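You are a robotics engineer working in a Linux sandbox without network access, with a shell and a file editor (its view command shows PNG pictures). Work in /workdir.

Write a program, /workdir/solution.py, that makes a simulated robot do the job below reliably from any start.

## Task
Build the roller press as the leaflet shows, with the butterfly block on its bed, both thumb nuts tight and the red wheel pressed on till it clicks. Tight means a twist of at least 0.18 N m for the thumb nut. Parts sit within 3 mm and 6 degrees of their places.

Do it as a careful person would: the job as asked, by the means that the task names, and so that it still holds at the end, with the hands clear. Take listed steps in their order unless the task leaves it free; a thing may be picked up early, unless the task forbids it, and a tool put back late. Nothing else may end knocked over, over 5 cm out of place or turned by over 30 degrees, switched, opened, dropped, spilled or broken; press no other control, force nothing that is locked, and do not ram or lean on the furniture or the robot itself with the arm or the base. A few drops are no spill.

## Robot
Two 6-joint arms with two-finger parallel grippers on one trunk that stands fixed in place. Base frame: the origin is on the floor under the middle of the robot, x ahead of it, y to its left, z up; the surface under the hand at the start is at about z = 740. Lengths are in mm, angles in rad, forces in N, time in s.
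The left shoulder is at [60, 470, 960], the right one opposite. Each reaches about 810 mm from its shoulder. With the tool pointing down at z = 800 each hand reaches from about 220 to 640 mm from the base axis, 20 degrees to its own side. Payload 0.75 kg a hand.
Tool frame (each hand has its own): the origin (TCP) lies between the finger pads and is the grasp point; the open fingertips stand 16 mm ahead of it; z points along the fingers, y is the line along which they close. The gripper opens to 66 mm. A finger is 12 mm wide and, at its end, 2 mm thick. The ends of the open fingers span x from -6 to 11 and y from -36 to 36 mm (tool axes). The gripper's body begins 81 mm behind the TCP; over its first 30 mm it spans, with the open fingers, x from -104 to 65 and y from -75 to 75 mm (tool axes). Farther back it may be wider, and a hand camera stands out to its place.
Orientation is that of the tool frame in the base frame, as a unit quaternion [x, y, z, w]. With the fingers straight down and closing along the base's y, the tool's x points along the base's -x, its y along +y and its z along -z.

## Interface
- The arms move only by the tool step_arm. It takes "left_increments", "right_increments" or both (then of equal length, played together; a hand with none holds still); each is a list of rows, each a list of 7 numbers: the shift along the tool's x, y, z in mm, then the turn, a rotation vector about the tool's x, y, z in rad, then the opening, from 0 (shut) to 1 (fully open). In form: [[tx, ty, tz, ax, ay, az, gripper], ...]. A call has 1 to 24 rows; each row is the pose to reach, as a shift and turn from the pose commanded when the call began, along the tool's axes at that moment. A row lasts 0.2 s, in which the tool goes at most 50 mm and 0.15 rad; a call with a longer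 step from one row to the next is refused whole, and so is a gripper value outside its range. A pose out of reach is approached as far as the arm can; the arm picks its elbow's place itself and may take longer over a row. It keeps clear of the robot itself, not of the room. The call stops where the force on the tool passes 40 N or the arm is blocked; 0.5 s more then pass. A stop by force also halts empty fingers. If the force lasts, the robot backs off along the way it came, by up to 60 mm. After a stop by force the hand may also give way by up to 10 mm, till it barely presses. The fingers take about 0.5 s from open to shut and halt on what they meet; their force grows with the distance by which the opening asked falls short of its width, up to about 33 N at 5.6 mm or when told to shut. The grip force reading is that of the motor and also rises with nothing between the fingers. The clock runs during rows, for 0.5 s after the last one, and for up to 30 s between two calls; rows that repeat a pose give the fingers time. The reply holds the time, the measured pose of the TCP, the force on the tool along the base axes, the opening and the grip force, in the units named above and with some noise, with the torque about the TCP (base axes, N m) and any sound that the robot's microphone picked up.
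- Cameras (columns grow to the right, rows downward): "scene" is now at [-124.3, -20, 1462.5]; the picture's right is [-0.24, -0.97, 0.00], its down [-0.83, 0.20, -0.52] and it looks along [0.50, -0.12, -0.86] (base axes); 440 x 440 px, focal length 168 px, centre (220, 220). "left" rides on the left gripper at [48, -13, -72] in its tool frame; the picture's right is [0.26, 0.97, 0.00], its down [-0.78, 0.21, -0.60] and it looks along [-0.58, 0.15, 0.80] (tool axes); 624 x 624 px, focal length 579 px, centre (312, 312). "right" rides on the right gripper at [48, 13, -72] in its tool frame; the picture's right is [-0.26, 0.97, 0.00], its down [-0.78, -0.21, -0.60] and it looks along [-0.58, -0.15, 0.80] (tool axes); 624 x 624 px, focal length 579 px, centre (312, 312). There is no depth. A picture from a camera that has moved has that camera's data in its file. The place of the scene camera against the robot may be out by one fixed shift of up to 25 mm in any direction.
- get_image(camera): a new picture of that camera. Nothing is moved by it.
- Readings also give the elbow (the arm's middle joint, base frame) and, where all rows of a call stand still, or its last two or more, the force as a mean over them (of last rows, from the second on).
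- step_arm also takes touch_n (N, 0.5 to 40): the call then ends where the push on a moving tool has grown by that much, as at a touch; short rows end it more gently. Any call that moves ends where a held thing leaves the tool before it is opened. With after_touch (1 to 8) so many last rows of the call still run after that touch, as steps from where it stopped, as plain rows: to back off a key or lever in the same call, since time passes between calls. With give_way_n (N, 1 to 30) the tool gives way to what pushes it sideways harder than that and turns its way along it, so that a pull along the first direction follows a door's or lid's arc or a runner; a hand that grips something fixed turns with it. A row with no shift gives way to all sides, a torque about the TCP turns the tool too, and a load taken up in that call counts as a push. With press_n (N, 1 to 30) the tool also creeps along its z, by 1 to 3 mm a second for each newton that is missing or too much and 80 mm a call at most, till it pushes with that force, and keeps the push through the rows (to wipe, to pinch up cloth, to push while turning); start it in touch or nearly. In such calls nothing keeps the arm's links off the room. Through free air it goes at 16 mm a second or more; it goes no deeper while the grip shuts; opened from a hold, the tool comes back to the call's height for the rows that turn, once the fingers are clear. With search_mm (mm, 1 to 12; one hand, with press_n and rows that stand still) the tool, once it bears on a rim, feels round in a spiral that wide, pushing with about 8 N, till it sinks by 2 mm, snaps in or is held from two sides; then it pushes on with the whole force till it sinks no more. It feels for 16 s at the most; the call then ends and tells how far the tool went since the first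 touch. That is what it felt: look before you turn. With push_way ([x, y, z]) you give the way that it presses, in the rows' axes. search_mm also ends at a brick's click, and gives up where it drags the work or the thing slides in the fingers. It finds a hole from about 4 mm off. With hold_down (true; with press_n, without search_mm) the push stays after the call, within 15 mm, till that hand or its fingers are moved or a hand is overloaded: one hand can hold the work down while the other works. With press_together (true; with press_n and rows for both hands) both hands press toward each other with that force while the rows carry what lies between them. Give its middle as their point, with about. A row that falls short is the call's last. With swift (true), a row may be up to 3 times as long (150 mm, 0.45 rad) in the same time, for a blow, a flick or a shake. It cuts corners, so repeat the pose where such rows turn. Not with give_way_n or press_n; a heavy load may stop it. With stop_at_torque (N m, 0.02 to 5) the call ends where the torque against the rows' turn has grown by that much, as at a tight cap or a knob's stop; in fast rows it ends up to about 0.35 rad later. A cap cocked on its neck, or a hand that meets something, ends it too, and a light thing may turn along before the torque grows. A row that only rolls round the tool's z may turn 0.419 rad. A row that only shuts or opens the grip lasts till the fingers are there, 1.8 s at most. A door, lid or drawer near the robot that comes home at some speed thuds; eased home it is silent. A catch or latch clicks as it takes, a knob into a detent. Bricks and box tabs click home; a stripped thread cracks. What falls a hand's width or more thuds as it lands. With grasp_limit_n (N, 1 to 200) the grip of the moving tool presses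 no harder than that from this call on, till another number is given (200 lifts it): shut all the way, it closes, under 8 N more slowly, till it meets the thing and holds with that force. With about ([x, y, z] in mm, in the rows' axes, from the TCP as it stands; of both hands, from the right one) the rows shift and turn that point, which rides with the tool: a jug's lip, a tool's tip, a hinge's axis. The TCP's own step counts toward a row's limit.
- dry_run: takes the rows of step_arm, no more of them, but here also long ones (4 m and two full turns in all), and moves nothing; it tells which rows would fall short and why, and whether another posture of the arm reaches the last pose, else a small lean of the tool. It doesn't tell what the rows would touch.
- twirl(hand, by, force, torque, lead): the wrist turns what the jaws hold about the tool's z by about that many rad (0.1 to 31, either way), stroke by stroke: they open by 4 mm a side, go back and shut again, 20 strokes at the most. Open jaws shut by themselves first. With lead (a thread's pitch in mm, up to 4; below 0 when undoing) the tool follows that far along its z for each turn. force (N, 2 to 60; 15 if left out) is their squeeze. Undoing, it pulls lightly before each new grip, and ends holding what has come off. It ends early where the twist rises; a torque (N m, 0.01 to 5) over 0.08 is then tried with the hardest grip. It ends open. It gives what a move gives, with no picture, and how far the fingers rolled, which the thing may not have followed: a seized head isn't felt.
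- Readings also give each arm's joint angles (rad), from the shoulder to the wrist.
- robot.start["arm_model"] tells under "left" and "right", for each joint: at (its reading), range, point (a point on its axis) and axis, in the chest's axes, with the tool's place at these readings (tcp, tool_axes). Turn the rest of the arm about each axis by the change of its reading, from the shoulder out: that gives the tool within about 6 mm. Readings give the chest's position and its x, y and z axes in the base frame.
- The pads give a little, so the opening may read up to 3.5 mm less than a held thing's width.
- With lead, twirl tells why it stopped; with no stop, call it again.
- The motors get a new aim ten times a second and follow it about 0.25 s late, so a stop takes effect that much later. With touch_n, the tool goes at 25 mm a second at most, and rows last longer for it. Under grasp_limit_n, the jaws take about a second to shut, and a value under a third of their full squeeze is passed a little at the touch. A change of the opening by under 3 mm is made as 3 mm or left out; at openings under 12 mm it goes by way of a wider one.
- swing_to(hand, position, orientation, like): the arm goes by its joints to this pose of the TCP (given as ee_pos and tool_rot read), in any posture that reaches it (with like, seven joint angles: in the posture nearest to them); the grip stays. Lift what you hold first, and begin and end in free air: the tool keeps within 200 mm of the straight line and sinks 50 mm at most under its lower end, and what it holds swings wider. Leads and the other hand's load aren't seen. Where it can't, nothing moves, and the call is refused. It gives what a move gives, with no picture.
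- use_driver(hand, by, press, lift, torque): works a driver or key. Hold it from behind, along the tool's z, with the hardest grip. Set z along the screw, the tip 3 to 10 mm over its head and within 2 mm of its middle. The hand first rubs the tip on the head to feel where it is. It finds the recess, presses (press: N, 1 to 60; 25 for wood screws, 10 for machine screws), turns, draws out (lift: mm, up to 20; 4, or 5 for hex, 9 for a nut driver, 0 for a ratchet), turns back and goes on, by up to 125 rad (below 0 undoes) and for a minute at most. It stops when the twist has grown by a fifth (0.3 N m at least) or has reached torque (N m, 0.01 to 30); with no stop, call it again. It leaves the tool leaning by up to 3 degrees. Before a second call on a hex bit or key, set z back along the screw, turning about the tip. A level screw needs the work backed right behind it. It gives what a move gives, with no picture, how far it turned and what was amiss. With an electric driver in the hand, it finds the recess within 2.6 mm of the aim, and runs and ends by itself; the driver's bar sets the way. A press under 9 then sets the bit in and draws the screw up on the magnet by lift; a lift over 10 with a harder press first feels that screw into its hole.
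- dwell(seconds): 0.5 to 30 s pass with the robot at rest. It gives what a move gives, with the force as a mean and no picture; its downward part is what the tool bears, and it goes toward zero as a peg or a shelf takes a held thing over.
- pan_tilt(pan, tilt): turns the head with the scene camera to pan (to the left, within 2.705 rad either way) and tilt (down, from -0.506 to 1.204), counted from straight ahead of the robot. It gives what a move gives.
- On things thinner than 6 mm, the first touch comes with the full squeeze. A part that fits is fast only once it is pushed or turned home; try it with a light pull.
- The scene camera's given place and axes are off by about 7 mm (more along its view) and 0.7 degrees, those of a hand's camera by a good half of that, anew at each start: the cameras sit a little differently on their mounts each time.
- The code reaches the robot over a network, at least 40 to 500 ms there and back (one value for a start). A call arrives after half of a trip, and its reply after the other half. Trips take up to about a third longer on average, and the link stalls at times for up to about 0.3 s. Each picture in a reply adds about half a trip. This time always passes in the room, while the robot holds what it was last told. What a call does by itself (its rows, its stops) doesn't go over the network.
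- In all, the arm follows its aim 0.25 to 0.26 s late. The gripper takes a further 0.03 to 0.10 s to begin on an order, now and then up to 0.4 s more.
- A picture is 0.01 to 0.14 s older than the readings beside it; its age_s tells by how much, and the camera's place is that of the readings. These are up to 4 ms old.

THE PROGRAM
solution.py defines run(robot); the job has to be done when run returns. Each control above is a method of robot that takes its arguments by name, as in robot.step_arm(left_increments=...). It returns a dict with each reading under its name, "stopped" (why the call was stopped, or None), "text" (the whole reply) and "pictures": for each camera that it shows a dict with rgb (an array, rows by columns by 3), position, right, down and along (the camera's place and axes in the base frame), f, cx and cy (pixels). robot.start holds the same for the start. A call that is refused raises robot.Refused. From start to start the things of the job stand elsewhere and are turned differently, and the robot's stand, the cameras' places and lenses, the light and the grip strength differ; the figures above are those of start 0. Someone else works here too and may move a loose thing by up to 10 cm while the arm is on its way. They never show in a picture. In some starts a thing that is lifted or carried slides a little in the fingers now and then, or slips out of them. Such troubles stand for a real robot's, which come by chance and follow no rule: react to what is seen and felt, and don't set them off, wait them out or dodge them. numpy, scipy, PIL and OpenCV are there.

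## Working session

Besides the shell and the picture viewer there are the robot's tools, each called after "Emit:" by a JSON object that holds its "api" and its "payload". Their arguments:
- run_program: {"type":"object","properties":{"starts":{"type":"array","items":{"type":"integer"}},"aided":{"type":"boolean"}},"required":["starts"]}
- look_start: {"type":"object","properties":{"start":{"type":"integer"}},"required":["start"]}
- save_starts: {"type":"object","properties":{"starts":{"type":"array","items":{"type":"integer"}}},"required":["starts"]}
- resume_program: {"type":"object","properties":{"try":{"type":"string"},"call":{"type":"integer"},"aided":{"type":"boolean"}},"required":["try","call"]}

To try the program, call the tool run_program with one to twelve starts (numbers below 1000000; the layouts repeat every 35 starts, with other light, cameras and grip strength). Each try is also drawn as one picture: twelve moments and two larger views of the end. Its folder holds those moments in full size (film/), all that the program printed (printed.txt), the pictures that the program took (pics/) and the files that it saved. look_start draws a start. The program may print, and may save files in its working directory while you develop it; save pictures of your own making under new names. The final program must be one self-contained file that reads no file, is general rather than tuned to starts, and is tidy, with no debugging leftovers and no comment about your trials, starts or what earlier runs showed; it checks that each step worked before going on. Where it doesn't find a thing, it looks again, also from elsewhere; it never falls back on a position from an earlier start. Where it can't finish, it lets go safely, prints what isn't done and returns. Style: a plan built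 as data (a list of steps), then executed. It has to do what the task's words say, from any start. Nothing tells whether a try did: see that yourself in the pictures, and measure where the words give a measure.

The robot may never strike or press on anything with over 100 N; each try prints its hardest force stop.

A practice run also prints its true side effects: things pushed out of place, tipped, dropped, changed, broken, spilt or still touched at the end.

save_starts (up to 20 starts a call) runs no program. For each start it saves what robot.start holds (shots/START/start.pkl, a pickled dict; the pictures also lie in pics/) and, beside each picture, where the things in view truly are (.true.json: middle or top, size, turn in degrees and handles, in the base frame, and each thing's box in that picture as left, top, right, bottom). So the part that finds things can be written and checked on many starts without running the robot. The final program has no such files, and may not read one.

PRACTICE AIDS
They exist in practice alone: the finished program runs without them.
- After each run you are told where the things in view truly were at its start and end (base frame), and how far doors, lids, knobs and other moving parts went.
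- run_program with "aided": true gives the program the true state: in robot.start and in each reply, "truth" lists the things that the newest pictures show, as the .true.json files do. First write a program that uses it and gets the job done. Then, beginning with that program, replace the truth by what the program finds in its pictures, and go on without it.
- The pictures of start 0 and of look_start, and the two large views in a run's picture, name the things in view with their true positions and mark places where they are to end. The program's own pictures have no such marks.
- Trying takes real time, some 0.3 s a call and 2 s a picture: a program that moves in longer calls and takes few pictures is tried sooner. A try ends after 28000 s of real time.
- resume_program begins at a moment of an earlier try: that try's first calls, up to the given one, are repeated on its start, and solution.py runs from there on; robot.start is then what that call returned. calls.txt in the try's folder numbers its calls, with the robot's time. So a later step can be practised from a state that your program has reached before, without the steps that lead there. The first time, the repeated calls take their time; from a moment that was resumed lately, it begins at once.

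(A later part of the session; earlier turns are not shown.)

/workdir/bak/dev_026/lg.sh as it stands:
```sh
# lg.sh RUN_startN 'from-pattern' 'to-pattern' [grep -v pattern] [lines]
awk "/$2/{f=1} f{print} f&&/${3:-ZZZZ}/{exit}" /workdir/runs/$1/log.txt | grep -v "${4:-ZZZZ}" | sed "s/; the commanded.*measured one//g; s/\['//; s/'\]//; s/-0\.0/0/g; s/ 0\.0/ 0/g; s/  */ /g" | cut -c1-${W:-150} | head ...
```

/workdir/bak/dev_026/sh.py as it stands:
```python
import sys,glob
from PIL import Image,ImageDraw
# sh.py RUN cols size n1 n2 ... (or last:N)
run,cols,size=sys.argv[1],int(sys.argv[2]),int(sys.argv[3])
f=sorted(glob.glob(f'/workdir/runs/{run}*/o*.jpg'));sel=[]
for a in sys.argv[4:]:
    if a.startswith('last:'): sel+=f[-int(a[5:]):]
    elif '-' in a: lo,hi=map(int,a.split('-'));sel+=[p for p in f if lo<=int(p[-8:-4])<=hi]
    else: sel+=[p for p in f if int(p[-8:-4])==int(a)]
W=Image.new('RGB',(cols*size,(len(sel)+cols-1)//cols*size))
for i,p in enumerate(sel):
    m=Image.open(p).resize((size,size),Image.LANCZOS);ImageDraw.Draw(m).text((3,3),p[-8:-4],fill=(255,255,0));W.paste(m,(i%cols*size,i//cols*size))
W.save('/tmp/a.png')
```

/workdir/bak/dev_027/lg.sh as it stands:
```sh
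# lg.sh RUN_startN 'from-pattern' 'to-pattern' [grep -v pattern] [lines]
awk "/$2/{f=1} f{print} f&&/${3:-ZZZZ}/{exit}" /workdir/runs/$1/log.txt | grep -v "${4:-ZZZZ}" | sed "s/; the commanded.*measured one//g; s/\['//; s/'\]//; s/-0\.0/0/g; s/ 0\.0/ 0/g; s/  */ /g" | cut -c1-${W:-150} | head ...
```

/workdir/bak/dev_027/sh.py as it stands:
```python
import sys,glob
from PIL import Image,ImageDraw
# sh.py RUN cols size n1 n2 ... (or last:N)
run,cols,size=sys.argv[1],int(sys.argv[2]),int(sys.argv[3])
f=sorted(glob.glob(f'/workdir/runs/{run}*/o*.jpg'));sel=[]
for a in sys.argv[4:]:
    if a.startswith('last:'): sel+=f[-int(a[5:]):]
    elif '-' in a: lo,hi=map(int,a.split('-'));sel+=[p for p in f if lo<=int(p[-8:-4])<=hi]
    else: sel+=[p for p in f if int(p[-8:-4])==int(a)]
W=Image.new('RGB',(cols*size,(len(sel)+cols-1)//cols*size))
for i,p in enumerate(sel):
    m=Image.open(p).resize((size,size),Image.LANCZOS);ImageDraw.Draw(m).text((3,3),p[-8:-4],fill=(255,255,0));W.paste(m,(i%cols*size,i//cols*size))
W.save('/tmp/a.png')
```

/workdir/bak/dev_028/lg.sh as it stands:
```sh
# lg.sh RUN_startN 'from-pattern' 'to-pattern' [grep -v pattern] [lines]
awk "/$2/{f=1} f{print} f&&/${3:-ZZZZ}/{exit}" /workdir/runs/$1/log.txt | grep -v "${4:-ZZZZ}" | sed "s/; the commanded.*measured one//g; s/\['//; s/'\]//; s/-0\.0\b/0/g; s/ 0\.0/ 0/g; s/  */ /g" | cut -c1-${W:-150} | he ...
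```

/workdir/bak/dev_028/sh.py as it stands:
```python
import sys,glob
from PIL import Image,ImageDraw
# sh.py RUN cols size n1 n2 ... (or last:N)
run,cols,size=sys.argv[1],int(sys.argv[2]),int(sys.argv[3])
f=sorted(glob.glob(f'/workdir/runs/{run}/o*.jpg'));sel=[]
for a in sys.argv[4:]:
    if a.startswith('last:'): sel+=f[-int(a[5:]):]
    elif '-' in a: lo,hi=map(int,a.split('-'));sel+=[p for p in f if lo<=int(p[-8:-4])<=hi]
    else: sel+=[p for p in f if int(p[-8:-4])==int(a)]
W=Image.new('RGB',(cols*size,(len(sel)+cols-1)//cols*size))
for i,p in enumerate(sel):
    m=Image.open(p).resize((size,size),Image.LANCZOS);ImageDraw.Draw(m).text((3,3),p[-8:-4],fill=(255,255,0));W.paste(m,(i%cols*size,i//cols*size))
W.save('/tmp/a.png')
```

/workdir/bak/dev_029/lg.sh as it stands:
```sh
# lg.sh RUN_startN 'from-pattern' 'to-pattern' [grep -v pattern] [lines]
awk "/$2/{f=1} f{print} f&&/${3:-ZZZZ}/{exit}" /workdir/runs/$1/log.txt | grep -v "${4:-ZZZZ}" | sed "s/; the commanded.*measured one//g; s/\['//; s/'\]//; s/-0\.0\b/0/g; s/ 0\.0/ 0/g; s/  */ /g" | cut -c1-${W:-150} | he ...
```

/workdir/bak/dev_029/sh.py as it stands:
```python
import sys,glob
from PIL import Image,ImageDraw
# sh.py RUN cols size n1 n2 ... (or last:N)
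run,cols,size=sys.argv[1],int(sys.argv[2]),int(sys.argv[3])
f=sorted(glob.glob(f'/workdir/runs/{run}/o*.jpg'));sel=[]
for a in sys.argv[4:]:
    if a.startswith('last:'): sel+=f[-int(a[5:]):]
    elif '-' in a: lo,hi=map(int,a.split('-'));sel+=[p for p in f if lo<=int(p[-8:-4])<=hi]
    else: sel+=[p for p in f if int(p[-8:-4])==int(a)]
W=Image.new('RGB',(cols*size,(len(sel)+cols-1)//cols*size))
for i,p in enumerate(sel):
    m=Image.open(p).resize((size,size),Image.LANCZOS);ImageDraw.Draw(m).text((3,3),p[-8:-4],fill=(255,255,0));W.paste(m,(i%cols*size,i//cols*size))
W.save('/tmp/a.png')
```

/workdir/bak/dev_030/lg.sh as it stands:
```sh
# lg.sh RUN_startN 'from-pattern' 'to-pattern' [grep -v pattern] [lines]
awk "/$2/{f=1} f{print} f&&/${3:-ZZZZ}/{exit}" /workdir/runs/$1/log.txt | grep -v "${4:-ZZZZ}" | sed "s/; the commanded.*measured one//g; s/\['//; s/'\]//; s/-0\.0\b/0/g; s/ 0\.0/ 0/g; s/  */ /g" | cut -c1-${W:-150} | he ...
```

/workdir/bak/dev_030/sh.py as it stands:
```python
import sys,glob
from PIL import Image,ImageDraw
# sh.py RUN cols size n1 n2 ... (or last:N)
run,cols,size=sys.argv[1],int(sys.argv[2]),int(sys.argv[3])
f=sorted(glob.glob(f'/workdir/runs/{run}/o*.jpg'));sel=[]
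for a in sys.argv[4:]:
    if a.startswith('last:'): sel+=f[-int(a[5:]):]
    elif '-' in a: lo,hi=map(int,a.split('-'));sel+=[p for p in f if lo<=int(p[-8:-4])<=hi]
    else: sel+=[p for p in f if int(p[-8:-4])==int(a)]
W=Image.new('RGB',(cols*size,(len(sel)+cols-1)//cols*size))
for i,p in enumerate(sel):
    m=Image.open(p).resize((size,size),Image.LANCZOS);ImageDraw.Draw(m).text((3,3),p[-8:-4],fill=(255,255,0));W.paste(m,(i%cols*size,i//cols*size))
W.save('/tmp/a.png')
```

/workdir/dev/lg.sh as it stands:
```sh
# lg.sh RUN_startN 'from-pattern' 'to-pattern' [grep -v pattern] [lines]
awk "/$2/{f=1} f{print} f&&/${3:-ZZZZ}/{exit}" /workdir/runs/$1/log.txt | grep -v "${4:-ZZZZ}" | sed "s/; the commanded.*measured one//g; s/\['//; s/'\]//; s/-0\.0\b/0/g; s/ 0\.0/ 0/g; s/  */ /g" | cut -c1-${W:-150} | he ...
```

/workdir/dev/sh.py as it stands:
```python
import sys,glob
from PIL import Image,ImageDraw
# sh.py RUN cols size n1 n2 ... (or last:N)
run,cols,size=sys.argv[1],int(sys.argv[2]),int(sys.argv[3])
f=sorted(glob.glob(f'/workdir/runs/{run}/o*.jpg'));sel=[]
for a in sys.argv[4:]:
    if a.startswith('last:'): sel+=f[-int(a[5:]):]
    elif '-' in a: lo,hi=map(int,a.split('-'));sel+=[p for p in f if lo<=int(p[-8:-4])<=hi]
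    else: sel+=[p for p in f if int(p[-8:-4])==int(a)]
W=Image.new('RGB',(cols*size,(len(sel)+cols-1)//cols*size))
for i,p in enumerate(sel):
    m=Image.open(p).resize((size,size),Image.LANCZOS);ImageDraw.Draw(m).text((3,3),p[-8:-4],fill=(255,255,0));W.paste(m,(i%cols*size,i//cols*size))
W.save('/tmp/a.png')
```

```bash
cd /workdir/dev; grep -v -E " see |exam|bring|adv " ../runs/030_start43/log.txt | cut -c1-200 | head -40; sed -n '/DRAG/,/SITED/p' ../runs/030_start43/log.txt | cut -c1-160 | head -30; grep -E "DRAG|SITED" ../runs/030_start*/log.txt | cut -c9-140
```

```text
[48 118] FORGET bed rest 540.7 -264.8 771.9
[54 132] SURVEY []
[54 132] DRAG 528.4 -38.7 742.0 -0.0 0.0 157.1 to 434.5 -0.6 742.0 0.0 0.0 -72.0
[54 132] take right base lean 10 w 13.5 528.4 -38.7 742.0 -0.0 0.0 157.1
[62 160]   took 13.4 0.2 -0.3 0.7 0.0 -0.2 0.0
[71 182] release ['499.9 -24.8 743.0 0.2 -0.3 -138.8'] F -12.5 -10.9 5.0 w 19.9
[79 196] RETRIEVE 0.87 501.6 -24.7 742.2 0.0 -0.0 -141.4
[82 204] DRAG 518.3 -14.2 742.0 -0.0 -0.0 -160.0 to 434.2 -0.3 742.0 0.0 0.0 -72.0
[82 204] take right base lean 10 w 13.5 518.3 -14.2 742.0 -0.0 -0.0 -160.0
[92 237]   took 13.4 -3.2 0.2 3.5 -0.1 -0.5 -0.1
[93 238] release ['515.3 -15.4 743.2 -0.7 -0.1 -157.4'] F -2.0 -0.4 -7.5 w 13.7
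[104 256] DRAG 517.7 -14.7 742.0 -0.0 -0.0 -159.9 to 434.0 0.2 742.0 0.0 0.0 -72.0
[104 256] take right base lean 10 w 13.5 517.7 -14.7 742.0 -0.0 -0.0 -159.9
[112 280]   took 13.4 -1.1 0.5 0.4 0.0 -0.2 0.1
[113 282] release ['515.4 -15.8 743.0 -0.7 -0.0 -157.3'] F -1.6 0.3 -4.2 w 13.7
[124 299] DRAG 517.2 -16.2 742.0 -0.0 -0.0 -158.8 to 434.0 0.5 742.0 0.0 0.0 -72.0
[124 299] take left base lean 20 w 13.5 517.2 -16.2 742.0 -0.0 -0.0 -158.8
[132 325]   took 13.4 0.6 0.6 1.9 -0.0 0.1 -0.2
[133 327] release ['515.5 -15.9 741.3 -0.8 0.2 -154.2'] F -3.4 7.1 1.5 w 13.4
[144 343] DRAG 513.3 -16.5 742.0 -0.0 0.0 -154.8 to 434.1 0.5 742.0 0.0 0.0 -72.0
[144 343] take right base lean 10 w 13.5 513.3 -16.5 742.0 -0.0 0.0 -154.8
[153 373]   took 13.4 2.3 0.2 2.8 -0.1 0.4 0.0
[154 375] release ['510.3 -18.1 742.7 -0.5 -0.5 -151.0'] F 0.6 2.6 6.5 w 14.0
[165 393] DRAG 514.0 -16.5 742.0 0.0 -0.0 -154.3 to 434.3 0.4 742.0 0.0 0.0 -72.0
[165 393] take left base lean 20 w 13.5 514.0 -16.5 742.0 0.0 -0.0 -154.3
[174 423]   took 13.4 1.5 0.7 0.5 0.1 0.2 -0.0
[174 423] release ['514.4 -17.2 741.9 -0.1 -0.0 -154.3'] F -3.0 4.2 0.0 w 13.4
[185 442] DRAG 514.2 -17.1 742.0 0.0 0.0 -154.4 to 434.4 0.5 742.0 0.0 0.0 -72.0
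[185 442] take right base lean 10 w 13.5 514.2 -17.1 742.0 0.0 0.0 -154.4
[194 472]   took 13.4 -1.1 -0.1 0.5 0.1 -0.2 -0.2
[194 472] release ['514.8 -17.0 742.0 0.1 0.0 -154.6'] F -8.8 -7.6 0.1 w 13.4
[205 492] DRAG 514.0 -17.4 741.9 -0.0 -0.0 -154.8 to 434.4 0.3 741.9 0.0 0.0 -72.0
[205 492] take right base lean 10 w 13.5 514.0 -17.4 741.9 -0.0 -0.0 -154.8
[213 517]   took 13.4 0.6 -0.1 2.7 -0.2 -0.3 0.2
[214 519] release ['512.4 -17.8 742.5 -0.5 -0.3 -151.0'] F -14.3 -11.4 5.2 w 13.7
[225 536] DRAG 514.9 -16.7 742.0 -0.0 -0.0 -153.4 to 434.4 0.3 742.0 0.0 0.0 -72.0
[225 536] take left base lean 20 w 13.5 514.9 -16.7 742.0 -0.0 -0.0 -153.4
[234 565]   took 13.4 1.6 0.9 2.7 -0.2 0.2 0.0
[234 565] release ['515.3 -17.6 742.2 0.1 -0.0 -153.4'] F 4.2 -7.5 1.3 w 13.4
[245 584] DRAG 515.2 -17.3 742.0 0.0 0.0 -153.4 to 434.4 0.3 742.0 0.0 0.0 -72.0
[54 132] DRAG 528.4 -38.7 742.0 -0.0 0.0 157.1 to 434.5 -0.6 742.0 0.0 0.0 -72.0
[54 132] take right base lean 10 w 13.5 528.4 -38.7 742.0 -0.0 0.0 157.1
[57 153]   exam base e81 p98 s19 u10 528.7 -38.4 742.0 -0.0 0.0 157.2
[59 156]   see r base e83 p100 s13 u4 528.7 -38.4 742.0 -0.0 0.0 157.2
[62 160]   took 13.4 0.2 -0.3 0.7 0.0 -0.2 0.0
[71 182] release ['499.9 -24.8 743.0 0.2 -0.3 -138.8'] F -12.5 -10.9 5.0 w 19.9
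[79 196] RETRIEVE 0.87 501.6 -24.7 742.2 0.0 -0.0 -141.4
[79 196]   see r base e87 p98 s100 u9 518.8 -14.7 742.0 0.0 -0.0 -160.0
[82 204]   see l base e80 p95 s100 u1 518.3 -14.2 742.0 -0.0 -0.0 -160.0
[82 204] DRAG 518.3 -14.2 742.0 -0.0 -0.0 -160.0 to 434.2 -0.3 742.0 0.0 0.0 -72.0
[82 204] take right base lean 10 w 13.5 518.3 -14.2 742.0 -0.0 -0.0 -160.0
[87 230]   exam base e82 p98 s35 u4 518.4 -13.6 742.1 0.0 0.0 -159.9
[89 232]   see r base e87 p96 s20 u1 518.4 -13.7 742.1 0.0 0.0 -159.9
[92 237]   took 13.4 -3.2 0.2 3.5 -0.1 -0.5 -0.1
[93 238] release ['515.3 -15.4 743.2 -0.7 -0.1 -157.4'] F -2.0 -0.4 -7.5 w 13.7
[101 253]   see r base e89 p96 s100 u0 518.1 -14.8 742.0 -0.0 0.0 -159.9
[104 256]   see l base e80 p95 s100 u1 517.7 -14.7 742.0 -0.0 -0.0 -159.9
[104 256] DRAG 517.7 -14.7 742.0 -0.0 -0.0 -159.9 to 434.0 0.2 742.0 0.0 0.0 -72.0
[104 256] take right base lean 10 w 13.5 517.7 -14.7 742.0 -0.0 -0.0 -159.9
[107 274]   exam base e82 p99 s35 u3 517.8 -14.4 742.1 -0.0 0.0 -159.8
[109 276]   see r base e87 p96 s19 u0 517.8 -14.4 742.1 -0.0 0.0 -159.8
[112 280]   took 13.4 -1.1 0.5 0.4 0.0 -0.2 0.1
[113 282] release ['515.4 -15.8 743.0 -0.7 -0.0 -157.3'] F -1.6 0.3 -4.2 w 13.7
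[121 296]   see r base e89 p94 s100 u1 517.5 -16.5 741.9 -0.0 -0.0 -158.8
[124 299]   see l base e82 p94 s100 u1 517.2 -16.2 742.0 -0.0 -0.0 -158.8
[124 299] DRAG 517.2 -16.2 742.0 -0.0 -0.0 -158.8 to 434.0 0.5 742.0 0.0 0.0 -72.0
[124 299] take left base lean 20 w 13.5 517.2 -16.2 742.0 -0.0 -0.0 -158.8
[127 318]   exam base e72 p100 s33 u5 517.2 -16.5 741.9 -0.0 -0.0 -158.8
[129 320]   see l base e64 p100 s17 u2 517.3 -16.5 741.9 -0.0 -0.0 -158.8
[132 325]   took 13.4 0.6 0.6 1.9 -0.0 0.1 -0.2
030_start35/log.txt:[87 198] DRAG 553.0 -71.7 742.0 -0.0 0.0 178.7 to 381.3 -80.1 742.0 0.0 0.0 81.0
030_start35/log.txt:[125 282] SITED 383.4 -86.1 742.1 0.0 -0.0 79.5
030_start35/log.txt:[355 728] SITED 382.5 -86.2 742.0 0.0 0.0 79.5
030_start37/log.txt:[87 183] DRAG 448.0 4.8 741.9 -0.0 0.0 178.2 to 319.3 -22.7 741.9 0.0 0.0 90.0
030_start37/log.txt:[124 268] DRAG 321.6 -51.3 742.1 -0.0 0.0 108.8 to 318.9 -23.2 742.1 0.0 0.0 90.0
030_start37/log.txt:[147 320] DRAG 324.0 -44.2 742.0 0.0 -0.0 106.1 to 318.3 -22.4 742.0 0.0 0.0 90.0
030_start37/log.txt:[170 370] DRAG 324.2 -44.3 742.0 0.0 0.0 106.2 to 318.2 -22.6 742.0 0.0 0.0 90.0
030_start37/log.txt:[193 422] DRAG 323.7 -44.2 742.0 0.0 -0.0 106.1 to 318.1 -22.4 742.0 0.0 0.0 90.0
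030_start37/log.txt:[216 473] SITED 324.1 -44.0 742.0 0.0 -0.0 106.1
030_start37/log.txt:[400 730] SITED 324.3 -43.2 741.9 0.0 -0.0 106.2
030_start39/log.txt:[90 196] DRAG 503.9 -51.4 741.3 -0.0 -0.0 -39.3 to 346.8 -32.7 741.3 0.0 0.0 -81.0
030_start39/log.txt:[124 265] SITED 349.9 -35.1 741.9 -0.0 -0.0 -81.6
030_start43/log.txt:[54 132] DRAG 528.4 -38.7 742.0 -0.0 0.0 157.1 to 434.5 -0.6 742.0 0.0 0.0 -72.0
030_start43/log.txt:[82 204] DRAG 518.3 -14.2 742.0 -0.0 -0.0 -160.0 to 434.2 -0.3 742.0 0.0 0.0 -72.0
030_start43/log.txt:[104 256] DRAG 517.7 -14.7 742.0 -0.0 -0.0 -159.9 to 434.0 0.2 742.0 0.0 0.0 -72.0
030_start43/log.txt:[124 299] DRAG 517.2 -16.2 742.0 -0.0 -0.0 -158.8 to 434.0 0.5 742.0 0.0 0.0 -72.0
030_start43/log.txt:[144 343] DRAG 513.3 -16.5 742.0 -0.0 0.0 -154.8 to 434.1 0.5 742.0 0.0 0.0 -72.0
030_start43/log.txt:[165 393] DRAG 514.0 -16.5 742.0 0.0 -0.0 -154.3 to 434.3 0.4 742.0 0.0 0.0 -72.0
030_start43/log.txt:[185 442] DRAG 514.2 -17.1 742.0 0.0 0.0 -154.4 to 434.4 0.5 742.0 0.0 0.0 -72.0
030_start43/log.txt:[205 492] DRAG 514.0 -17.4 741.9 -0.0 -0.0 -154.8 to 434.4 0.3 741.9 0.0 0.0 -72.0
030_start43/log.txt:[225 536] DRAG 514.9 -16.7 742.0 -0.0 -0.0 -153.4 to 434.4 0.3 742.0 0.0 0.0 -72.0
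030_start43/log.txt:[245 584] DRAG 515.2 -17.3 742.0 0.0 0.0 -153.4 to 434.4 0.3 742.0 0.0 0.0 -72.0
030_start43/log.txt:[266 632] SITED 515.2 -17.2 741.9 -0.0 0.0 -153.4
030_start45/log.txt:[88 197] DRAG 407.0 -23.7 741.9 0.0 0.0 -179.3 to 335.8 -29.4 741.9 0.0 0.0 99.0
030_start45/log.txt:[120 274] SITED 337.8 -29.7 742.0 0.0 -0.0 99.7
030_start45/log.txt:[315 602] SITED 339.0 -29.4 742.0 0.0 -0.0 99.8
030_start46/log.txt:[87 178] DRAG 467.4 -83.6 741.7 -0.0 0.0 111.5 to 321.9 -19.7 741.7 0.0 0.0 90.0
030_start46/log.txt:[118 240] SITED 336.9 -28.4 742.0 0.0 -0.0 88.4
030_start46/log.txt:[263 456] SITED 336.5 -28.8 742.0 0.0 -0.0 88.5
030_start49/log.txt:[87 199] DRAG 430.8 -73.7 741.8 -0.0 0.0 83.9 to 337.9 -65.0 741.8 0.0 0.0 81.0
030_start49/log.txt:[112 254] SITED 342.7 -68.0 742.0 0.0 -0.0 79.5
030_start49/log.txt:[278 541] SITED 342.6 -68.0 742.0 -0.0 0.0 79.5
030_start52/log.txt:[69 162] DRAG 514.0 -37.3 741.9 -0.0 -0.0 65.8 to 331.0 -23.8 741.9 0.0 0.0 99.0
030_start52/log.txt:[107 240] DRAG 316.8 -21.4 742.1 -0.0 -0.0 97.3 to 330.9 -23.8 742.1 0.0 0.0 99.0
030_start52/log.txt:[130 295] DRAG 319.8 -20.6 742.0 0.0 -0.0 99.5 to 330.8 -24.0 742.0 0.0 0.0 99.0
030_start52/log.txt:[151 352] DRAG 320.1 -20.6 742.0 0.0 -0.0 99.5 to 330.7 -24.1 742.0 0.0 0.0 99.0
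030_start52/log.txt:[172 405] SITED 319.6 -20.6 742.0 -0.0 -0.0 99.4
030_start52/log.txt:[333 675] SITED 320.6 -21.3 742.0 0.0 -0.0 99.5
030_start55/log.txt:[76 171] DRAG 393.2 -160.9 742.0 0.0 -0.0 -157.7 to 305.0 -93.8 742.0 0.0 0.0 -90.0
030_start55/log.txt:[111 246] SITED 308.0 -86.6 742.0 0.0 0.0 -98.0
030_start55/log.txt:[300 575] SITED 306.3 -87.0 742.0 -0.0 -0.0 -97.9
030_start61/log.txt:[88 194] DRAG 466.4 -55.1 741.9 0.0 0.0 164.3 to 305.0 -42.4 741.9 0.0 0.0 90.0
030_start61/log.txt:[122 267] SITED 331.1 -81.1 742.0 0.0 0.0 89.8
030_start61/log.txt:[392 772] SITED 330.2 -81.9 742.0 0.0 0.0 90.0
030_start65/log.txt:[57 126] DRAG 488.8 -115.7 741.8 -0.0 0.0 110.4 to 339.3 -133.8 741.8 0.0 0.0 81.0
030_start65/log.txt:[86 186] SITED 338.9 -129.1 742.1 0.0 -0.0 81.8
030_start65/log.txt:[332 607] SITED 338.7 -128.4 742.0 0.0 0.0 81.8
030_start68/log.txt:[80 188] DRAG 477.2 -54.6 741.8 0.0 0.0 -136.0 to 328.2 -41.5 741.8 0.0 0.0 99.0
030_start68/log.txt:[121 282] SITED 336.3 -28.2 742.0 0.0 0.0 104.2
030_start68/log.txt:[310 607] SITED 336.5 -28.4 742.0 -0.0 0.0 104.2
```

```bash
cd /workdir/dev; python3 - <<'E'
import numpy as np
np.set_printoptions(precision=2,suppress=True,linewidth=200)
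for s,a,b in ((43,62,72),(37,95,113),(61,95,112)):
    m=np.loadtxt(f'/workdir/runs/030_start{s}/motors.txt')
    print(s)
    for r in m[(m[:,0]>=a)&(m[:,0]<=b)]: print(int(r[0]),int(r[1]),r[2:8],r[20:23].round(0),r[25].round(2),r[26])
E
python3 sh.py 030_start43 3 520 57 79 82
```

```text
43
62 0 [ 0.75  1.    0.92 -0.2   1.15  1.22] [4. 3. 0.] -0.04 13.4
63 0 [ 0.76  1.04  0.85 -0.2   1.2   1.22] [-15. -17.   7.] 0.15 13.4
64 0 [ 0.75  1.07  0.8  -0.19  1.21  1.17] [-14. -18.   6.] -0.17 13.4
65 0 [ 0.75  1.04  0.84 -0.18  1.14  1.02] [11.  6. -2.] -0.63 14.8
66 0 [ 0.74  1.03  0.86 -0.15  1.12  0.81] [-2. -4. -8.] -0.45 16.0
67 0 [ 0.74  1.05  0.83 -0.13  1.12  0.67] [-7. -7.  7.] -0.72 17.1
68 0 [ 0.73  1.06  0.8  -0.1   1.12  0.48] [-9. -7.  3.] -0.65 18.2
69 0 [ 0.71  1.08  0.77 -0.07  1.12  0.31] [-4. -2.  6.] -0.75 18.8
70 0 [ 0.7   1.11  0.7  -0.05  1.16  0.14] [-1. -0.  8.] -0.76 19.3
71 0 [ 0.69  1.16  0.6  -0.03  1.21 -0.02] [-12. -11.   5.] -0.76 19.9
72 0 [ 0.69  1.16  0.59 -0.03  1.22  0.02] [-2. -1.  4.] -0.45 18.5
37
95 1 [-0.85  0.89  1.15  0.16  0.98 -0.94] [ 4. -6.  3.] 0.06 13.3
96 1 [-0.85  0.92  1.08  0.16  1.02 -0.93] [-12.  17.   8.] -0.24 13.5
97 1 [-0.86  0.98  0.97  0.16  1.08 -0.94] [-11.  20.   6.] -0.37 13.5
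98 1 [-0.87  1.    0.94  0.16  1.08 -0.94] [-8. 19.  4.] -0.19 13.5
99 1 [-0.87  1.    0.93  0.15  1.08 -0.94] [ 0. 14.  5.] 0.08 13.5
100 1 [-0.89  0.99  0.95  0.13  1.05 -0.83] [10. -2. -6.] 0.38 14.5
101 1 [-0.89  0.98  0.96  0.12  1.04 -0.68] [ 8. -1. -3.] 0.53 16.5
102 1 [-0.89  0.97  0.98  0.08  1.02 -0.53] [ 4.  2. -5.] 0.51 17.8
103 1 [-0.89  0.98  0.96  0.06  1.02 -0.4 ] [1. 3. 7.] 0.59 19.2
104 1 [-0.88  0.99  0.94  0.05  1.02 -0.28] [-5. 10.  3.] 0.8 20.2
105 1 [-0.88  1.    0.92  0.02  1.02 -0.12] [-4. 10.  1.] 0.76 21.3
106 1 [-0.88  1.01  0.9   0.    1.03 -0.01] [-1. 10.  3.] 0.59 21.6
107 1 [-0.89  1.03  0.87 -0.03  1.06  0.14] [3. 6. 2.] 0.76 21.8
108 1 [-0.9   1.04  0.85 -0.05  1.07  0.27] [0. 9. 1.] 0.58 21.8
109 1 [-0.91  1.06  0.81 -0.07  1.1   0.39] [ 1. 10.  3.] 0.54 21.3
110 1 [-0.92  1.08  0.77 -0.09  1.13  0.5 ] [-1. 12.  3.] 0.51 20.7
111 1 [-0.94  1.1   0.72 -0.11  1.16  0.61] [ 0. 10.  1.] 0.5 20.6
112 1 [-0.96  1.04  0.84 -0.11  1.1   0.62] [14. -8. -2.] 0.52 19.8
113 1 [-0.98  0.98  0.96 -0.11  1.03  0.62] [ 14. -13.  -3.] 0.32 18.8
61
95 0 [ 0.74  0.85  1.24 -0.02  1.09 -2.11] [ 2.  2. -1.] 0.02 19.0
96 0 [ 0.74  0.85  1.24 -0.02  1.09 -2.11] [-1.  0. -0.] 0.03 13.4
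97 0 [ 0.74  0.82  1.29 -0.01  1.05 -2.12] [10. 12. -4.] -0.06 13.4
98 0 [ 0.72  0.79  1.35 -0.01  1.02 -2.15] [ 9. 12. -4.] 0.01 13.4
99 0 [ 0.73  0.76  1.42 -0.03  0.99 -2.05] [ 3.  6. -7.] 0.25 13.4
100 0 [ 0.75  0.73  1.47 -0.02  0.97 -1.89] [ 6.  3. -2.] 0.44 13.4
101 0 [ 0.78  0.71  1.52 -0.02  0.94 -1.73] [ 7.  2. -4.] 0.24 13.5
102 0 [ 0.8   0.69  1.56 -0.02  0.92 -1.6 ] [10.  4. -2.] 0.1 13.4
103 0 [ 0.84  0.67  1.6  -0.02  0.9  -1.46] [11.  6. -3.] -0.11 13.5
104 0 [ 0.88  0.65  1.63 -0.02  0.89 -1.33] [ 7. -1. -4.] -0.27 13.5
105 0 [ 0.91  0.64  1.64 -0.02  0.88 -1.21] [ 8.  2. -4.] -0.15 13.5
106 0 [ 0.94  0.64  1.66 -0.03  0.87 -1.1 ] [11.  4. -1.] 0.07 13.4
107 0 [ 0.98  0.63  1.68 -0.02  0.86 -0.95] [11.  5. -1.] 0.08 13.4
108 0 [ 1.01  0.62  1.68 -0.01  0.86 -0.82] [9. 4. 0.] 0.1 13.4
109 0 [ 1.02  0.62  1.68 -0.04  0.86 -0.73] [ 9. -2.  5.] 0.5 13.9
110 0 [ 1.05  0.62  1.69 -0.03  0.86 -0.55] [10. -5.  7.] 0.43 14.6
111 0 [ 1.08  0.63  1.67 -0.02  0.87 -0.46] [ 8. -7.  3.] 0.39 13.5
112 0 [ 1.09  0.63  1.67 -0.02  0.87 -0.46] [ 2.  5. -0.] 0.0 13.4
```

View /tmp/a.png

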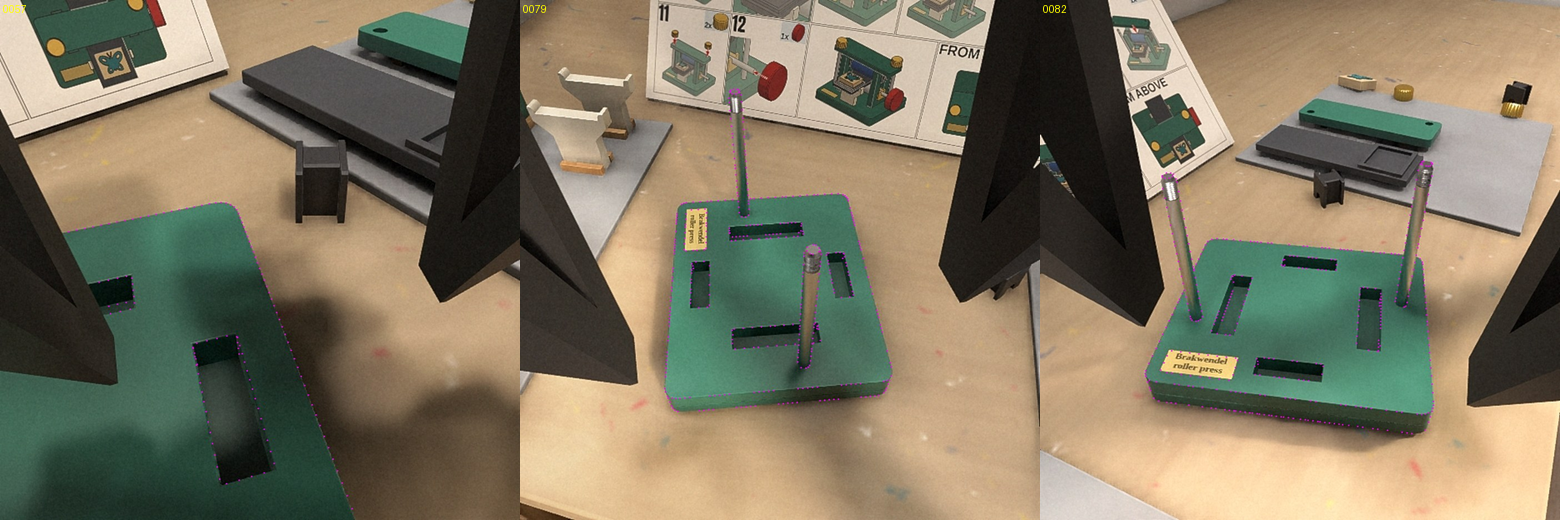

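```bash
cd /workdir/dev; W=150 sh lg.sh 030_start65 'STEP 10' 'GIVE' 'CHECKPOINT' 400 | awk '/STEP 11|STEP 10/{c++} {print}' | grep -v "^.\{0,14\}see . base [^|]*| [^|]*| top" | head -105
```

```text
[665 1122] STEP 10 pressure block
[665 1122] take right pressure block lean 9 w 21 409.6 -307.7 745.7 -0.5 0.5 32.2
[668 1131] exam pressure block e66 p68 s100 u3 409.7 -307.7 745.6 -0.5 0.2 32.4
[670 1134] see r press e64 p67 s100 u1 409.7 -307.6 745.6 -0.5 0.2 32.5
[673 1138] took 20.3 0.8 0.9 0.2 -0.1 -0.2 -0.2
[675 1139] see r press e70 p86 s82 u0 408.1 -308.8 766.4 -0.3 0.1 32.7
[680 1152] see r press e71 p93 s82 u0 off -0.2 0.4 41.5 0 -0.2 0.1
[684 1160] see l base e77 p88 s40 u2 | cheek e74 p100 s61 u3 | press e72 p96 s77 u10 off 1.0 -0.9 42.3 -0.3 -0.3 0.1
[685 1160] see r base e75 p84 s19 u7 | cheek e66 p93 s36 u2 | press e71 p93 s82 u1 off 1.2 -0.2 42.5 -0.3 -0.3 0
[685 1160] attend eyes 2 q 0.8 0.6 1.3 0.2 1.4 0.9
[686 1162] bring 35 off -0.1 0.1 35.7 -0.2 -0.3 0.2 F 1.2 1.1 2.8 w 20.3
[687 1162] see l base e78 p88 s40 u2 | cheek e75 p100 s57 u3 | press e63 p98 s81 u7 off -0.1 0 35.6 -0.3 -0.3 0.2
[688 1162] see r base e76 p89 s19 u6 | cheek e79 p99 s34 u1 | press e70 p92 s82 u6 off -0.1 0.3 35.7 -0.1 -0.3 0.2
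[689 1164] adv off 0 0.2 23.7 -0.1 -0.3 0.3 F 0.6 1.9 2.7 w 20.3
[690 1164] see l base e78 p89 s40 u1 | cheek e76 p100 s52 u5 | press e62 p95 s64 u4 off -0.7 -1.8 22.8 -0.9 0.1 0.2
[691 1164] see r base e79 p96 s18 u2 | cheek e69 p100 s34 u3 | press e62 p92 s81 u9 off -0.5 -0.6 23.3 -0.4 0.7 0.2
[691 1164] ENTERED pressure block 0 0 0
[692 1167] bring 8.5 off -0.2 -0.5 9.3 -0.3 -0.2 0.2 F 1.0 1.7 2.7 w 20.3
[693 1167] SHOVED cheek 0.64->0.82
[693 1167] see l base e79 p88 s39 u2 | cheek e82 p94 s48 u9 | press e64 p94 s56 u4 off -0.4 -1.0 9.2 -3.3 -0.8 -0.6
[694 1167] see r base e79 p97 s18 u1 | cheek e67 p100 s42 u12 | press e65 p92 s67 u18 off -0.2 -0.3 9.3 -1.1 -0.7 0.1
[694 1167] release off -0.2 -0.3 9.3 -1.1 -0.7 0.1 F 1.0 1.7 2.7 w 20.3
[699 1173] see l base e78 p86 s40 u1 | cheek e76 p96 s57 u3 | press e68 p93 s62 u1 off -0.1 -0.4 0.4 -1.7 0.2 0.3
[700 1173] SHOVED pressure block 0.56->0.68
[700 1173] see r base e75 p96 s18 u3 | cheek e77 p100 s31 u2 | press e71 p77 s50 u2 off -2.3 -1.1 -2.6 -3.4 4.5 0.3
[700 1173] TROUBLE the pressure block does not sit right
[701 1175] STEP 10 pressure block
[708 1189] see l base e77 p85 s35 u1 | cheek e74 p97 s64 u4 | press e78 p90 s60 u8 off 0.4 -1.9 -1.2 -3.4 -0.4 0.1
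[709 1189] see r base e81 p88 s58 u3 | cheek e86 p94 s35 u12 | press e77 p75 s59 u7 off 0.2 -0.5 -0.1 -1.9 -0.2 0.2
[709 1189] BEHOLD True 2 0.78
[709 1189] DONE pressure block off 0.2 -0.5 -0.1 -1.9 -0.2 0.2
[709 1189] STEP 9 top roller
[714 1197] see l base e80 p82 s39 u2 | top r e79 p98 s72 u4 off 0 -0.6 0.8 0.2 -0.3 2.1
[715 1197] see r base e84 p83 s53 u3 | top r e71 p99 s65 u2 off 0 -0.9 0.6 0.2 0 1.8
[715 1197] BEHOLD True 2 0.79
[715 1197] DONE top roller off 0 -0.9 0.6 0.2 0 1.8
[715 1197] STEP 11 pressure block
[715 1197] take right pressure block lean 59 w 26 474.6 -552.2 752.1 51.1 88.3 -48.8
[717 1204] exam pressure block e80 p97 s98 u8 474.8 -552.4 751.2 53.1 89.3 -46.9
[719 1206] see r press e74 p99 s100 u7 474.7 -552.2 751.4 76.2 89.6 -23.8
[722 1210] took 24.9 0.3 -0.2 0.4 0.1 -0.2 0.1
[724 1212] see r press e71 p99 s79 u0 474.1 -553.5 774.3 -114.5 -89.5 -165.4
[729 1222] see r press e73 p70 s85 u0 off -81.4 -42.9 -60.2 -0.1 0.2 -82.0
[730 1224] release 364.4 -260.1 739.7 -0.1 0.3 -0.3 F -6.4 -2.3 6.3 w 24.9
[735 1230] exam pressure block e83 p45 s100 u0 363.9 -260.0 739.4 -0.2 -0.5 0
[735 1230] take right pressure block lean 10 w 21 363.9 -260.0 739.4 -0.2 -0.5 0
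[737 1236] exam pressure block e62 p89 s100 u1 363.7 -259.9 739.1 -0.2 -0.4 0
[739 1238] see r press e66 p91 s100 u2 363.6 -260.0 739.0 -0.3 -0.3 0.1
[742 1242] took 20.3 1.6 -0.1 0.7 0 0 0.1
[744 1244] see r press e64 p97 s82 u0 off -80.3 -44.4 -60.0 0.3 0.7 98.6
[750 1265] see r press e59 p90 s81 u0 off -0.9 -0.4 42.2 -0.2 -0.1 -0.4
[754 1274] see l base e73 p100 s40 u1 | cheek e62 p88 s64 u6 | press e70 p100 s60 u11 off 0.1 -2.6 44.1 -0.5 -0.3 -0.3
[755 1274] see r base e76 p70 s22 u7 | cheek e89 p73 s28 u15 | press e62 p89 s82 u8 off 0.5 -2.4 44.2 -0.6 -0.1 -0.2
[755 1274] attend eyes 2 q 0.9 0.2 1.9 -0.2 1.0 -2.0
[756 1277] bring 35 off -0.9 -0.1 35.9 -0.1 0.1 -0.1 F 0.4 0.5 2.6 w 20.3
[757 1277] see l base e75 p99 s37 u1 | cheek e56 p87 s57 u3 | press e61 p100 s68 u7 off -0.9 -0.1 35.8 -0.1 0.1 -0.1
[758 1277] see r base e78 p90 s18 u7 | cheek e78 p70 s32 u2 | press e61 p90 s82 u4 off -1.1 0 35.7 0 0.2 -0.1
[759 1280] adv off 0.1 -0.4 23.8 -0.2 -0.1 0 F 0.7 1.5 3.1 w 20.3
[760 1280] see l base e76 p99 s36 u0 | cheek e63 p88 s48 u1 | press e62 p99 s46 u5 off 0 -1.5 23.2 -2.2 -0.3 0.1
[761 1280] see r base e76 p88 s19 u2 | cheek e82 p70 s29 u7 | press e61 p91 s74 u10 off -0.1 -0.6 23.5 -0.4 -0.2 -0.1
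[761 1280] ENTERED pressure block 0 0 0
[762 1282] bring 8.5 off -1.0 -0.6 8.9 -0.2 0.2 0 F -1.7 -1.1 1.2 w 20.3
[763 1282] see l base e76 p100 s35 u0 | cheek e52 p86 s43 u3 | press e64 p91 s60 u9 off -0.1 -0.1 8.8 0.8 -0.9 0
[764 1282] see r base e80 p70 s20 u4 | cheek e78 p70 s40 u14 | press e69 p92 s61 u6 off -0.1 0.3 8.5 1.0 -0.6 -0.1
[764 1282] release off -0.1 0.3 8.5 1.0 -0.6 -0.1 F -1.7 -1.1 1.2 w 20.3
[769 1289] SHOVED pressure block 0.45->0.66
[769 1289] see l base e73 p100 s40 u0 | cheek e52 p88 s53 u2 | press e66 p80 s66 u2 off -1.0 -4.7 3.5 -3.4 1.6 -0.1
[770 1289] see r base e73 p92 s24 u1 | cheek e63 p82 s29 u4 | press e64 p78 s80 u9 off -0.4 -0.6 5.4 -3.0 2.3 0
[770 1289] TROUBLE the pressure block does not sit right
[771 1291] STEP 11 pressure block
[776 1299] see l base e76 p95 s51 u1 | cheek e59 p85 s42 u6 | press e69 p93 s71 u2 off -0.5 -0.5 4.4 -4.7 2.1 -0.3
[777 1299] see r base e84 p88 s53 u1 | cheek e67 p94 s58 u21 | press e63 p94 s60 u12 off -0.1 0.1 5.6 -2.5 2.3 -0.4
[777 1299] BEHOLD False 2 0.69
[777 1299] TROUBLE no way to grip the pressure block
[778 1300] STEP 11 pressure block
[783 1307] see l base e81 p84 s52 u1 | cheek e82 p90 s42 u1 | press e64 p85 s61 u1 off -0.2 -0.6 5.3 -3.2 1.7 0.3
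[784 1307] see r base e83 p96 s56 u2 | cheek e75 p98 s52 u3 | press e61 p98 s91 u3 off -0.1 -0.2 5.9 -2.5 2.0 -0.1
[784 1307] BEHOLD False 2 0.64
[784 1307] take right pressure block lean 22 w 21 332.7 -175.1 827.8 -2.4 1.8 81.7
[787 1318] see r press e80 p99 s74 u6 off -0.2 -0.2 5.8 -2.4 2.4 -0.1
[789 1320] see r press e67 p100 s74 u2 off -0.2 -0.2 5.7 -2.5 2.4 -0.1
[792 1324] took 20.1 -0.3 0 0 0 -0.4 0
[796 1332] see l base e75 p97 s23 u3 | cheek e54 p92 s41 u5 | press e64 p99 s32 u2 off 0 -0.3 7.0 -2.3 2.2 0.7
[797 1332] see r base e97 p70 s2 u2 | cheek e75 p95 s29 u16 | press e61 p100 s53 u6 off -0.3 -0.7 6.6 -3.4 2.3 0.4
[797 1332] attend eyes 2 q 1.0 0.3 2.0 -0.5 0.9 1.5
[798 1335] bring 8.5 off -0.3 0.2 9.2 -0.2 0.1 0.5 F 3.6 6.6 -2.2 w 20.1
[799 1335] see l base e76 p92 s21 u1 | cheek e57 p93 s40 u2 | press e63 p100 s39 u6 off 0 1.8 9.1 2.1 -0.3 0.4
[800 1335] see r base e95 p100 s4 u2 | cheek e82 p94 s26 u13 | press e61 p100 s56 u4 off -0.5 0 8.6 1.3 -0.1 0.1
[800 1335] release off -0.5 0 8.6 1.3 -0.1 0.1 F 3.6 6.6 -2.2 w 20.1
[805 1342] see l base e70 p93 s28 u0 | cheek e55 p91 s55 u1 | press e41 p93 s65 u10 off -1.2 0.3 0.1 1.5 0 -0.1
[806 1342] SHOVED pressure block 0.45->0.73
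[806 1342] see r base e80 p91 s13 u1 | cheek e62 p100 s29 u6 | press e73 p95 s72 u2 off -0.1 -1.8 3.4 -3.6 1.2 0.3
[806 1342] TROUBLE the pressure block does not sit right
[807 1344] STEP 11 pressure block
[812 1353] see l base e74 p98 s29 u0 | cheek e54 p92 s46 u2 | press e67 p88 s67 u0 off -0.4 -1.5 3.7 -4.4 1.1 0.7
[813 1353] see r base e85 p88 s56 u2 | cheek e77 p94 s55 u21 | press e59 p86 s59 u9 off -0.1 -0.3 4.5 -2.6 1.7 0.1
[813 1353] BEHOLD False 2 0.67
[813 1353] TROUBLE no way to grip the pressure block
[814 1354] STEP 11 pressure block
[819 1360] see l base e74 p90 s51 u2 | cheek e65 p88 s47 u3 | press e69 p82 s70 u1 off -0.5 -1.1 4.0 -3.0 1.9 -0.5
[820 1360] see r base e85 p88 s56 u2 | cheek e78 p95 s54 u4 | press e55 p85 s58 u5 off -0.3 -0.3 4.5 -2.2 2.0 -0.5
[820 1360] BEHOLD False 2 0.69
[820 1360] TROUBLE no way to grip the pressure block
[820 1360] GIVE UP
```

```bash
cd /workdir/dev; W=170 sh lg.sh 030_start68 'STEP 12' 'no bridge' 'CHECKPOINT' 40;  grep -B6 -A3 "STOP.*held thing" ../runs/030_start{35,49,55,65,68}/log.txt | grep -v "TROUBLE\|exam\|see " | cut -c9-150
```

```text
[721 1224] STEP 12 bridge
[721 1224] take right bridge lean 0 w 50 499.0 -331.4 753.6 0 0 180.0
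[724 1232] exam bridge e91 p100 s62 u1 499.0 -331.4 753.7 0 0 -180.0
[726 1234] see r bridg e89 p100 s64 u1 499.0 -331.4 753.7 0 0 -180.0
[729 1239] took 49.6 -1.1 0.8 1.2 -0.1 -0.4 0.1
[731 1241] see r bridg e94 p100 s60 u0 498.3 -332.6 772.4 -0.1 0.7 0.1
[734 1254] step_arm {} STOP:stopped in row 8 (right hand): the held thing left the tool
[734 1254] TROUBLE stopped in row 8 (right hand): the held thing left the tool
[735 1256] FORGET bridge 337.3 -27.6 892.4
[735 1256] release [] F 4.0 6.4 -1.7 w 0
[742 1268] STEP 12 bridge
[766 1306] FORGET bed rest 249.3 -498.8 773.9
[844 1433] TROUBLE no bridge is to be seen
030_start35/log.txt-[549 1051] CHECKPOINT bed rest cpu 178
030_start35/log.txt-[549 1051] STEP 7 bed
030_start35/log.txt-[549 1051] take right bed lean 35 w 56 578.3 -266.6 750.0 -4.0 9.5 66.1
030_start35/log.txt-[558 1068]   took 55.1 -0.9 0.2 -0.1 0.1 -0.3 0.2
030_start35/log.txt:[559 1070] step_arm {} STOP:stopped in row 5 (right hand): the held thing left the tool; the commanded pose is now the mea
030_start35/log.txt-[560 1072] FORGET bed 579.9 -264.5 781.4
030_start35/log.txt-[560 1072] release [] F 3.1 2.9 -3.8 w 0.0
030_start35/log.txt-[568 1089] STEP 7 bed
030_start35/log.txt-[574 1099] take right bed lean 26 w 56 576.4 -267.3 749.2 -4.1 10.1 69.0
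030_start35/log.txt-[581 1111]   took 55.1 0.4 -0.1 0.2 0.2 -0.1 0.2
030_start35/log.txt:[582 1113] step_arm {} STOP:stopped in row 5 (right hand): the held thing left the tool; the commanded pose is now the mea
030_start35/log.txt-[583 1114] FORGET bed 577.6 -265.7 782.3
030_start35/log.txt-[583 1114] release [] F 3.7 1.3 -3.6 w 0.0

030_start49/log.txt-[1077 1779]   attend eyes 2 q 0.9 0.4 1.7 -0.1 1.1 -2.5
030_start49/log.txt-[1077 1779] CHECKPOINT before screw cpu 202
030_start49/log.txt-[1081 1785]     roll -1.98 q -2.023 tw -0.329 w 24.3 F -3.4 -3.2 2.4 | -0.0 2.9 9.6 179.3 0.2 -89.1
030_start49/log.txt-[1082 1786]     roll -1.70 q -1.712 tw -0.128 w 24.7 F -3.0 -0.6 1.9 | 1.9 5.8 9.5 179.7 0.2 -106.7
030_start49/log.txt-[1083 1787]     roll -1.42 q -1.429 tw -0.006 w 23.2 F -1.3 4.2 0.7 | 4.9 7.9 9.3 -179.6 0.6 -122.8
030_start49/log.txt-[1083 1787]   stroke 0.067 of 0.360
030_start49/log.txt:[1084 1789] step_arm {} STOP:stopped in row 4 (right hand): the held thing left the tool; the commanded pose is now the me
030_start49/log.txt-[1085 1790] release [] F 2.1 2.4 -3.2 w 0.0
030_start49/log.txt-[1096 1814] STEP 14 thumb nut

030_start55/log.txt-[1041 1630]     roll -1.39 q -1.417 tw -0.132 w 24.4 F 0.5 1.1 -0.1 | -2.6 6.1 8.0 -178.1 1.6 -65.4
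030_start55/log.txt-[1041 1630]   stroke 0.152 of 0.360
030_start55/log.txt-[1057 1650]     roll -2.24 q -2.276 tw -0.345 w 24.4 F -0.2 2.2 6.8 | -6.1 2.2 5.9 -178.8 -0.1 -16.0
030_start55/log.txt-[1058 1651]     roll -1.96 q -1.979 tw -0.163 w 26.0 F 0.5 3.4 8.9 | -7.9 3.7 5.6 -178.5 0.7 -33.1
030_start55/log.txt:[1059 1652] step_arm {} STOP:stopped in row 2 (left hand): the held thing left the tool; the commanded pose is now the mea
030_start55/log.txt-[1060 1654] release [] F 0.1 -1.1 -4.8 w 0.0
030_start55/log.txt-[1068 1670] STEP 14 thumb nut

030_start65/log.txt-[120 244] STEP 1 cheek
030_start65/log.txt-[120 244] take left cheek lean 10 w 56 540.7 229.2 744.9 0.1 -0.1 89.7
030_start65/log.txt-[128 257]   took 55.5 -0.1 0.3 0.3 0.0 -0.1 0.1
030_start65/log.txt:[131 262] step_arm {} STOP:stopped in row 6 (left hand): the held thing left the tool; the commanded pose is now the measu
030_start65/log.txt-[132 263] FORGET cheek 540.6 227.9 872.8
030_start65/log.txt-[132 263] release [] F 9.6 -5.6 -0.1 w 0.0

030_start68/log.txt-[156 348] STEP 1 cheek
030_start68/log.txt-[156 348] take left cheek lean 20 w 56 546.4 320.7 746.1 0.1 -0.1 87.1
030_start68/log.txt-[165 365]   took 55.4 -0.3 0.6 1.6 0.1 -0.3 0.3
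030_start68/log.txt:[169 374] step_arm {} STOP:stopped in row 5 (left hand): the held thing left the tool; the commanded pose is now the measu
030_start68/log.txt-[170 376] FORGET cheek 546.9 319.7 891.9
030_start68/log.txt-[170 376] release [] F 5.2 -2.2 -1.2 w 0.0

030_start68/log.txt-[721 1224] STEP 12 bridge
030_start68/log.txt-[721 1224] take right bridge lean 0 w 50 499.0 -331.4 753.6 -0.0 -0.0 180.0
030_start68/log.txt-[729 1239]   took 49.6 -1.1 0.8 1.2 -0.1 -0.4 0.1
030_start68/log.txt:[734 1254] step_arm {} STOP:stopped in row 8 (right hand): the held thing left the tool; the commanded pose is now the mea
030_start68/log.txt-[735 1256] FORGET bridge 337.3 -27.6 892.4
030_start68/log.txt-[735 1256] release [] F 4.0 6.4 -1.7 w 0.0
```

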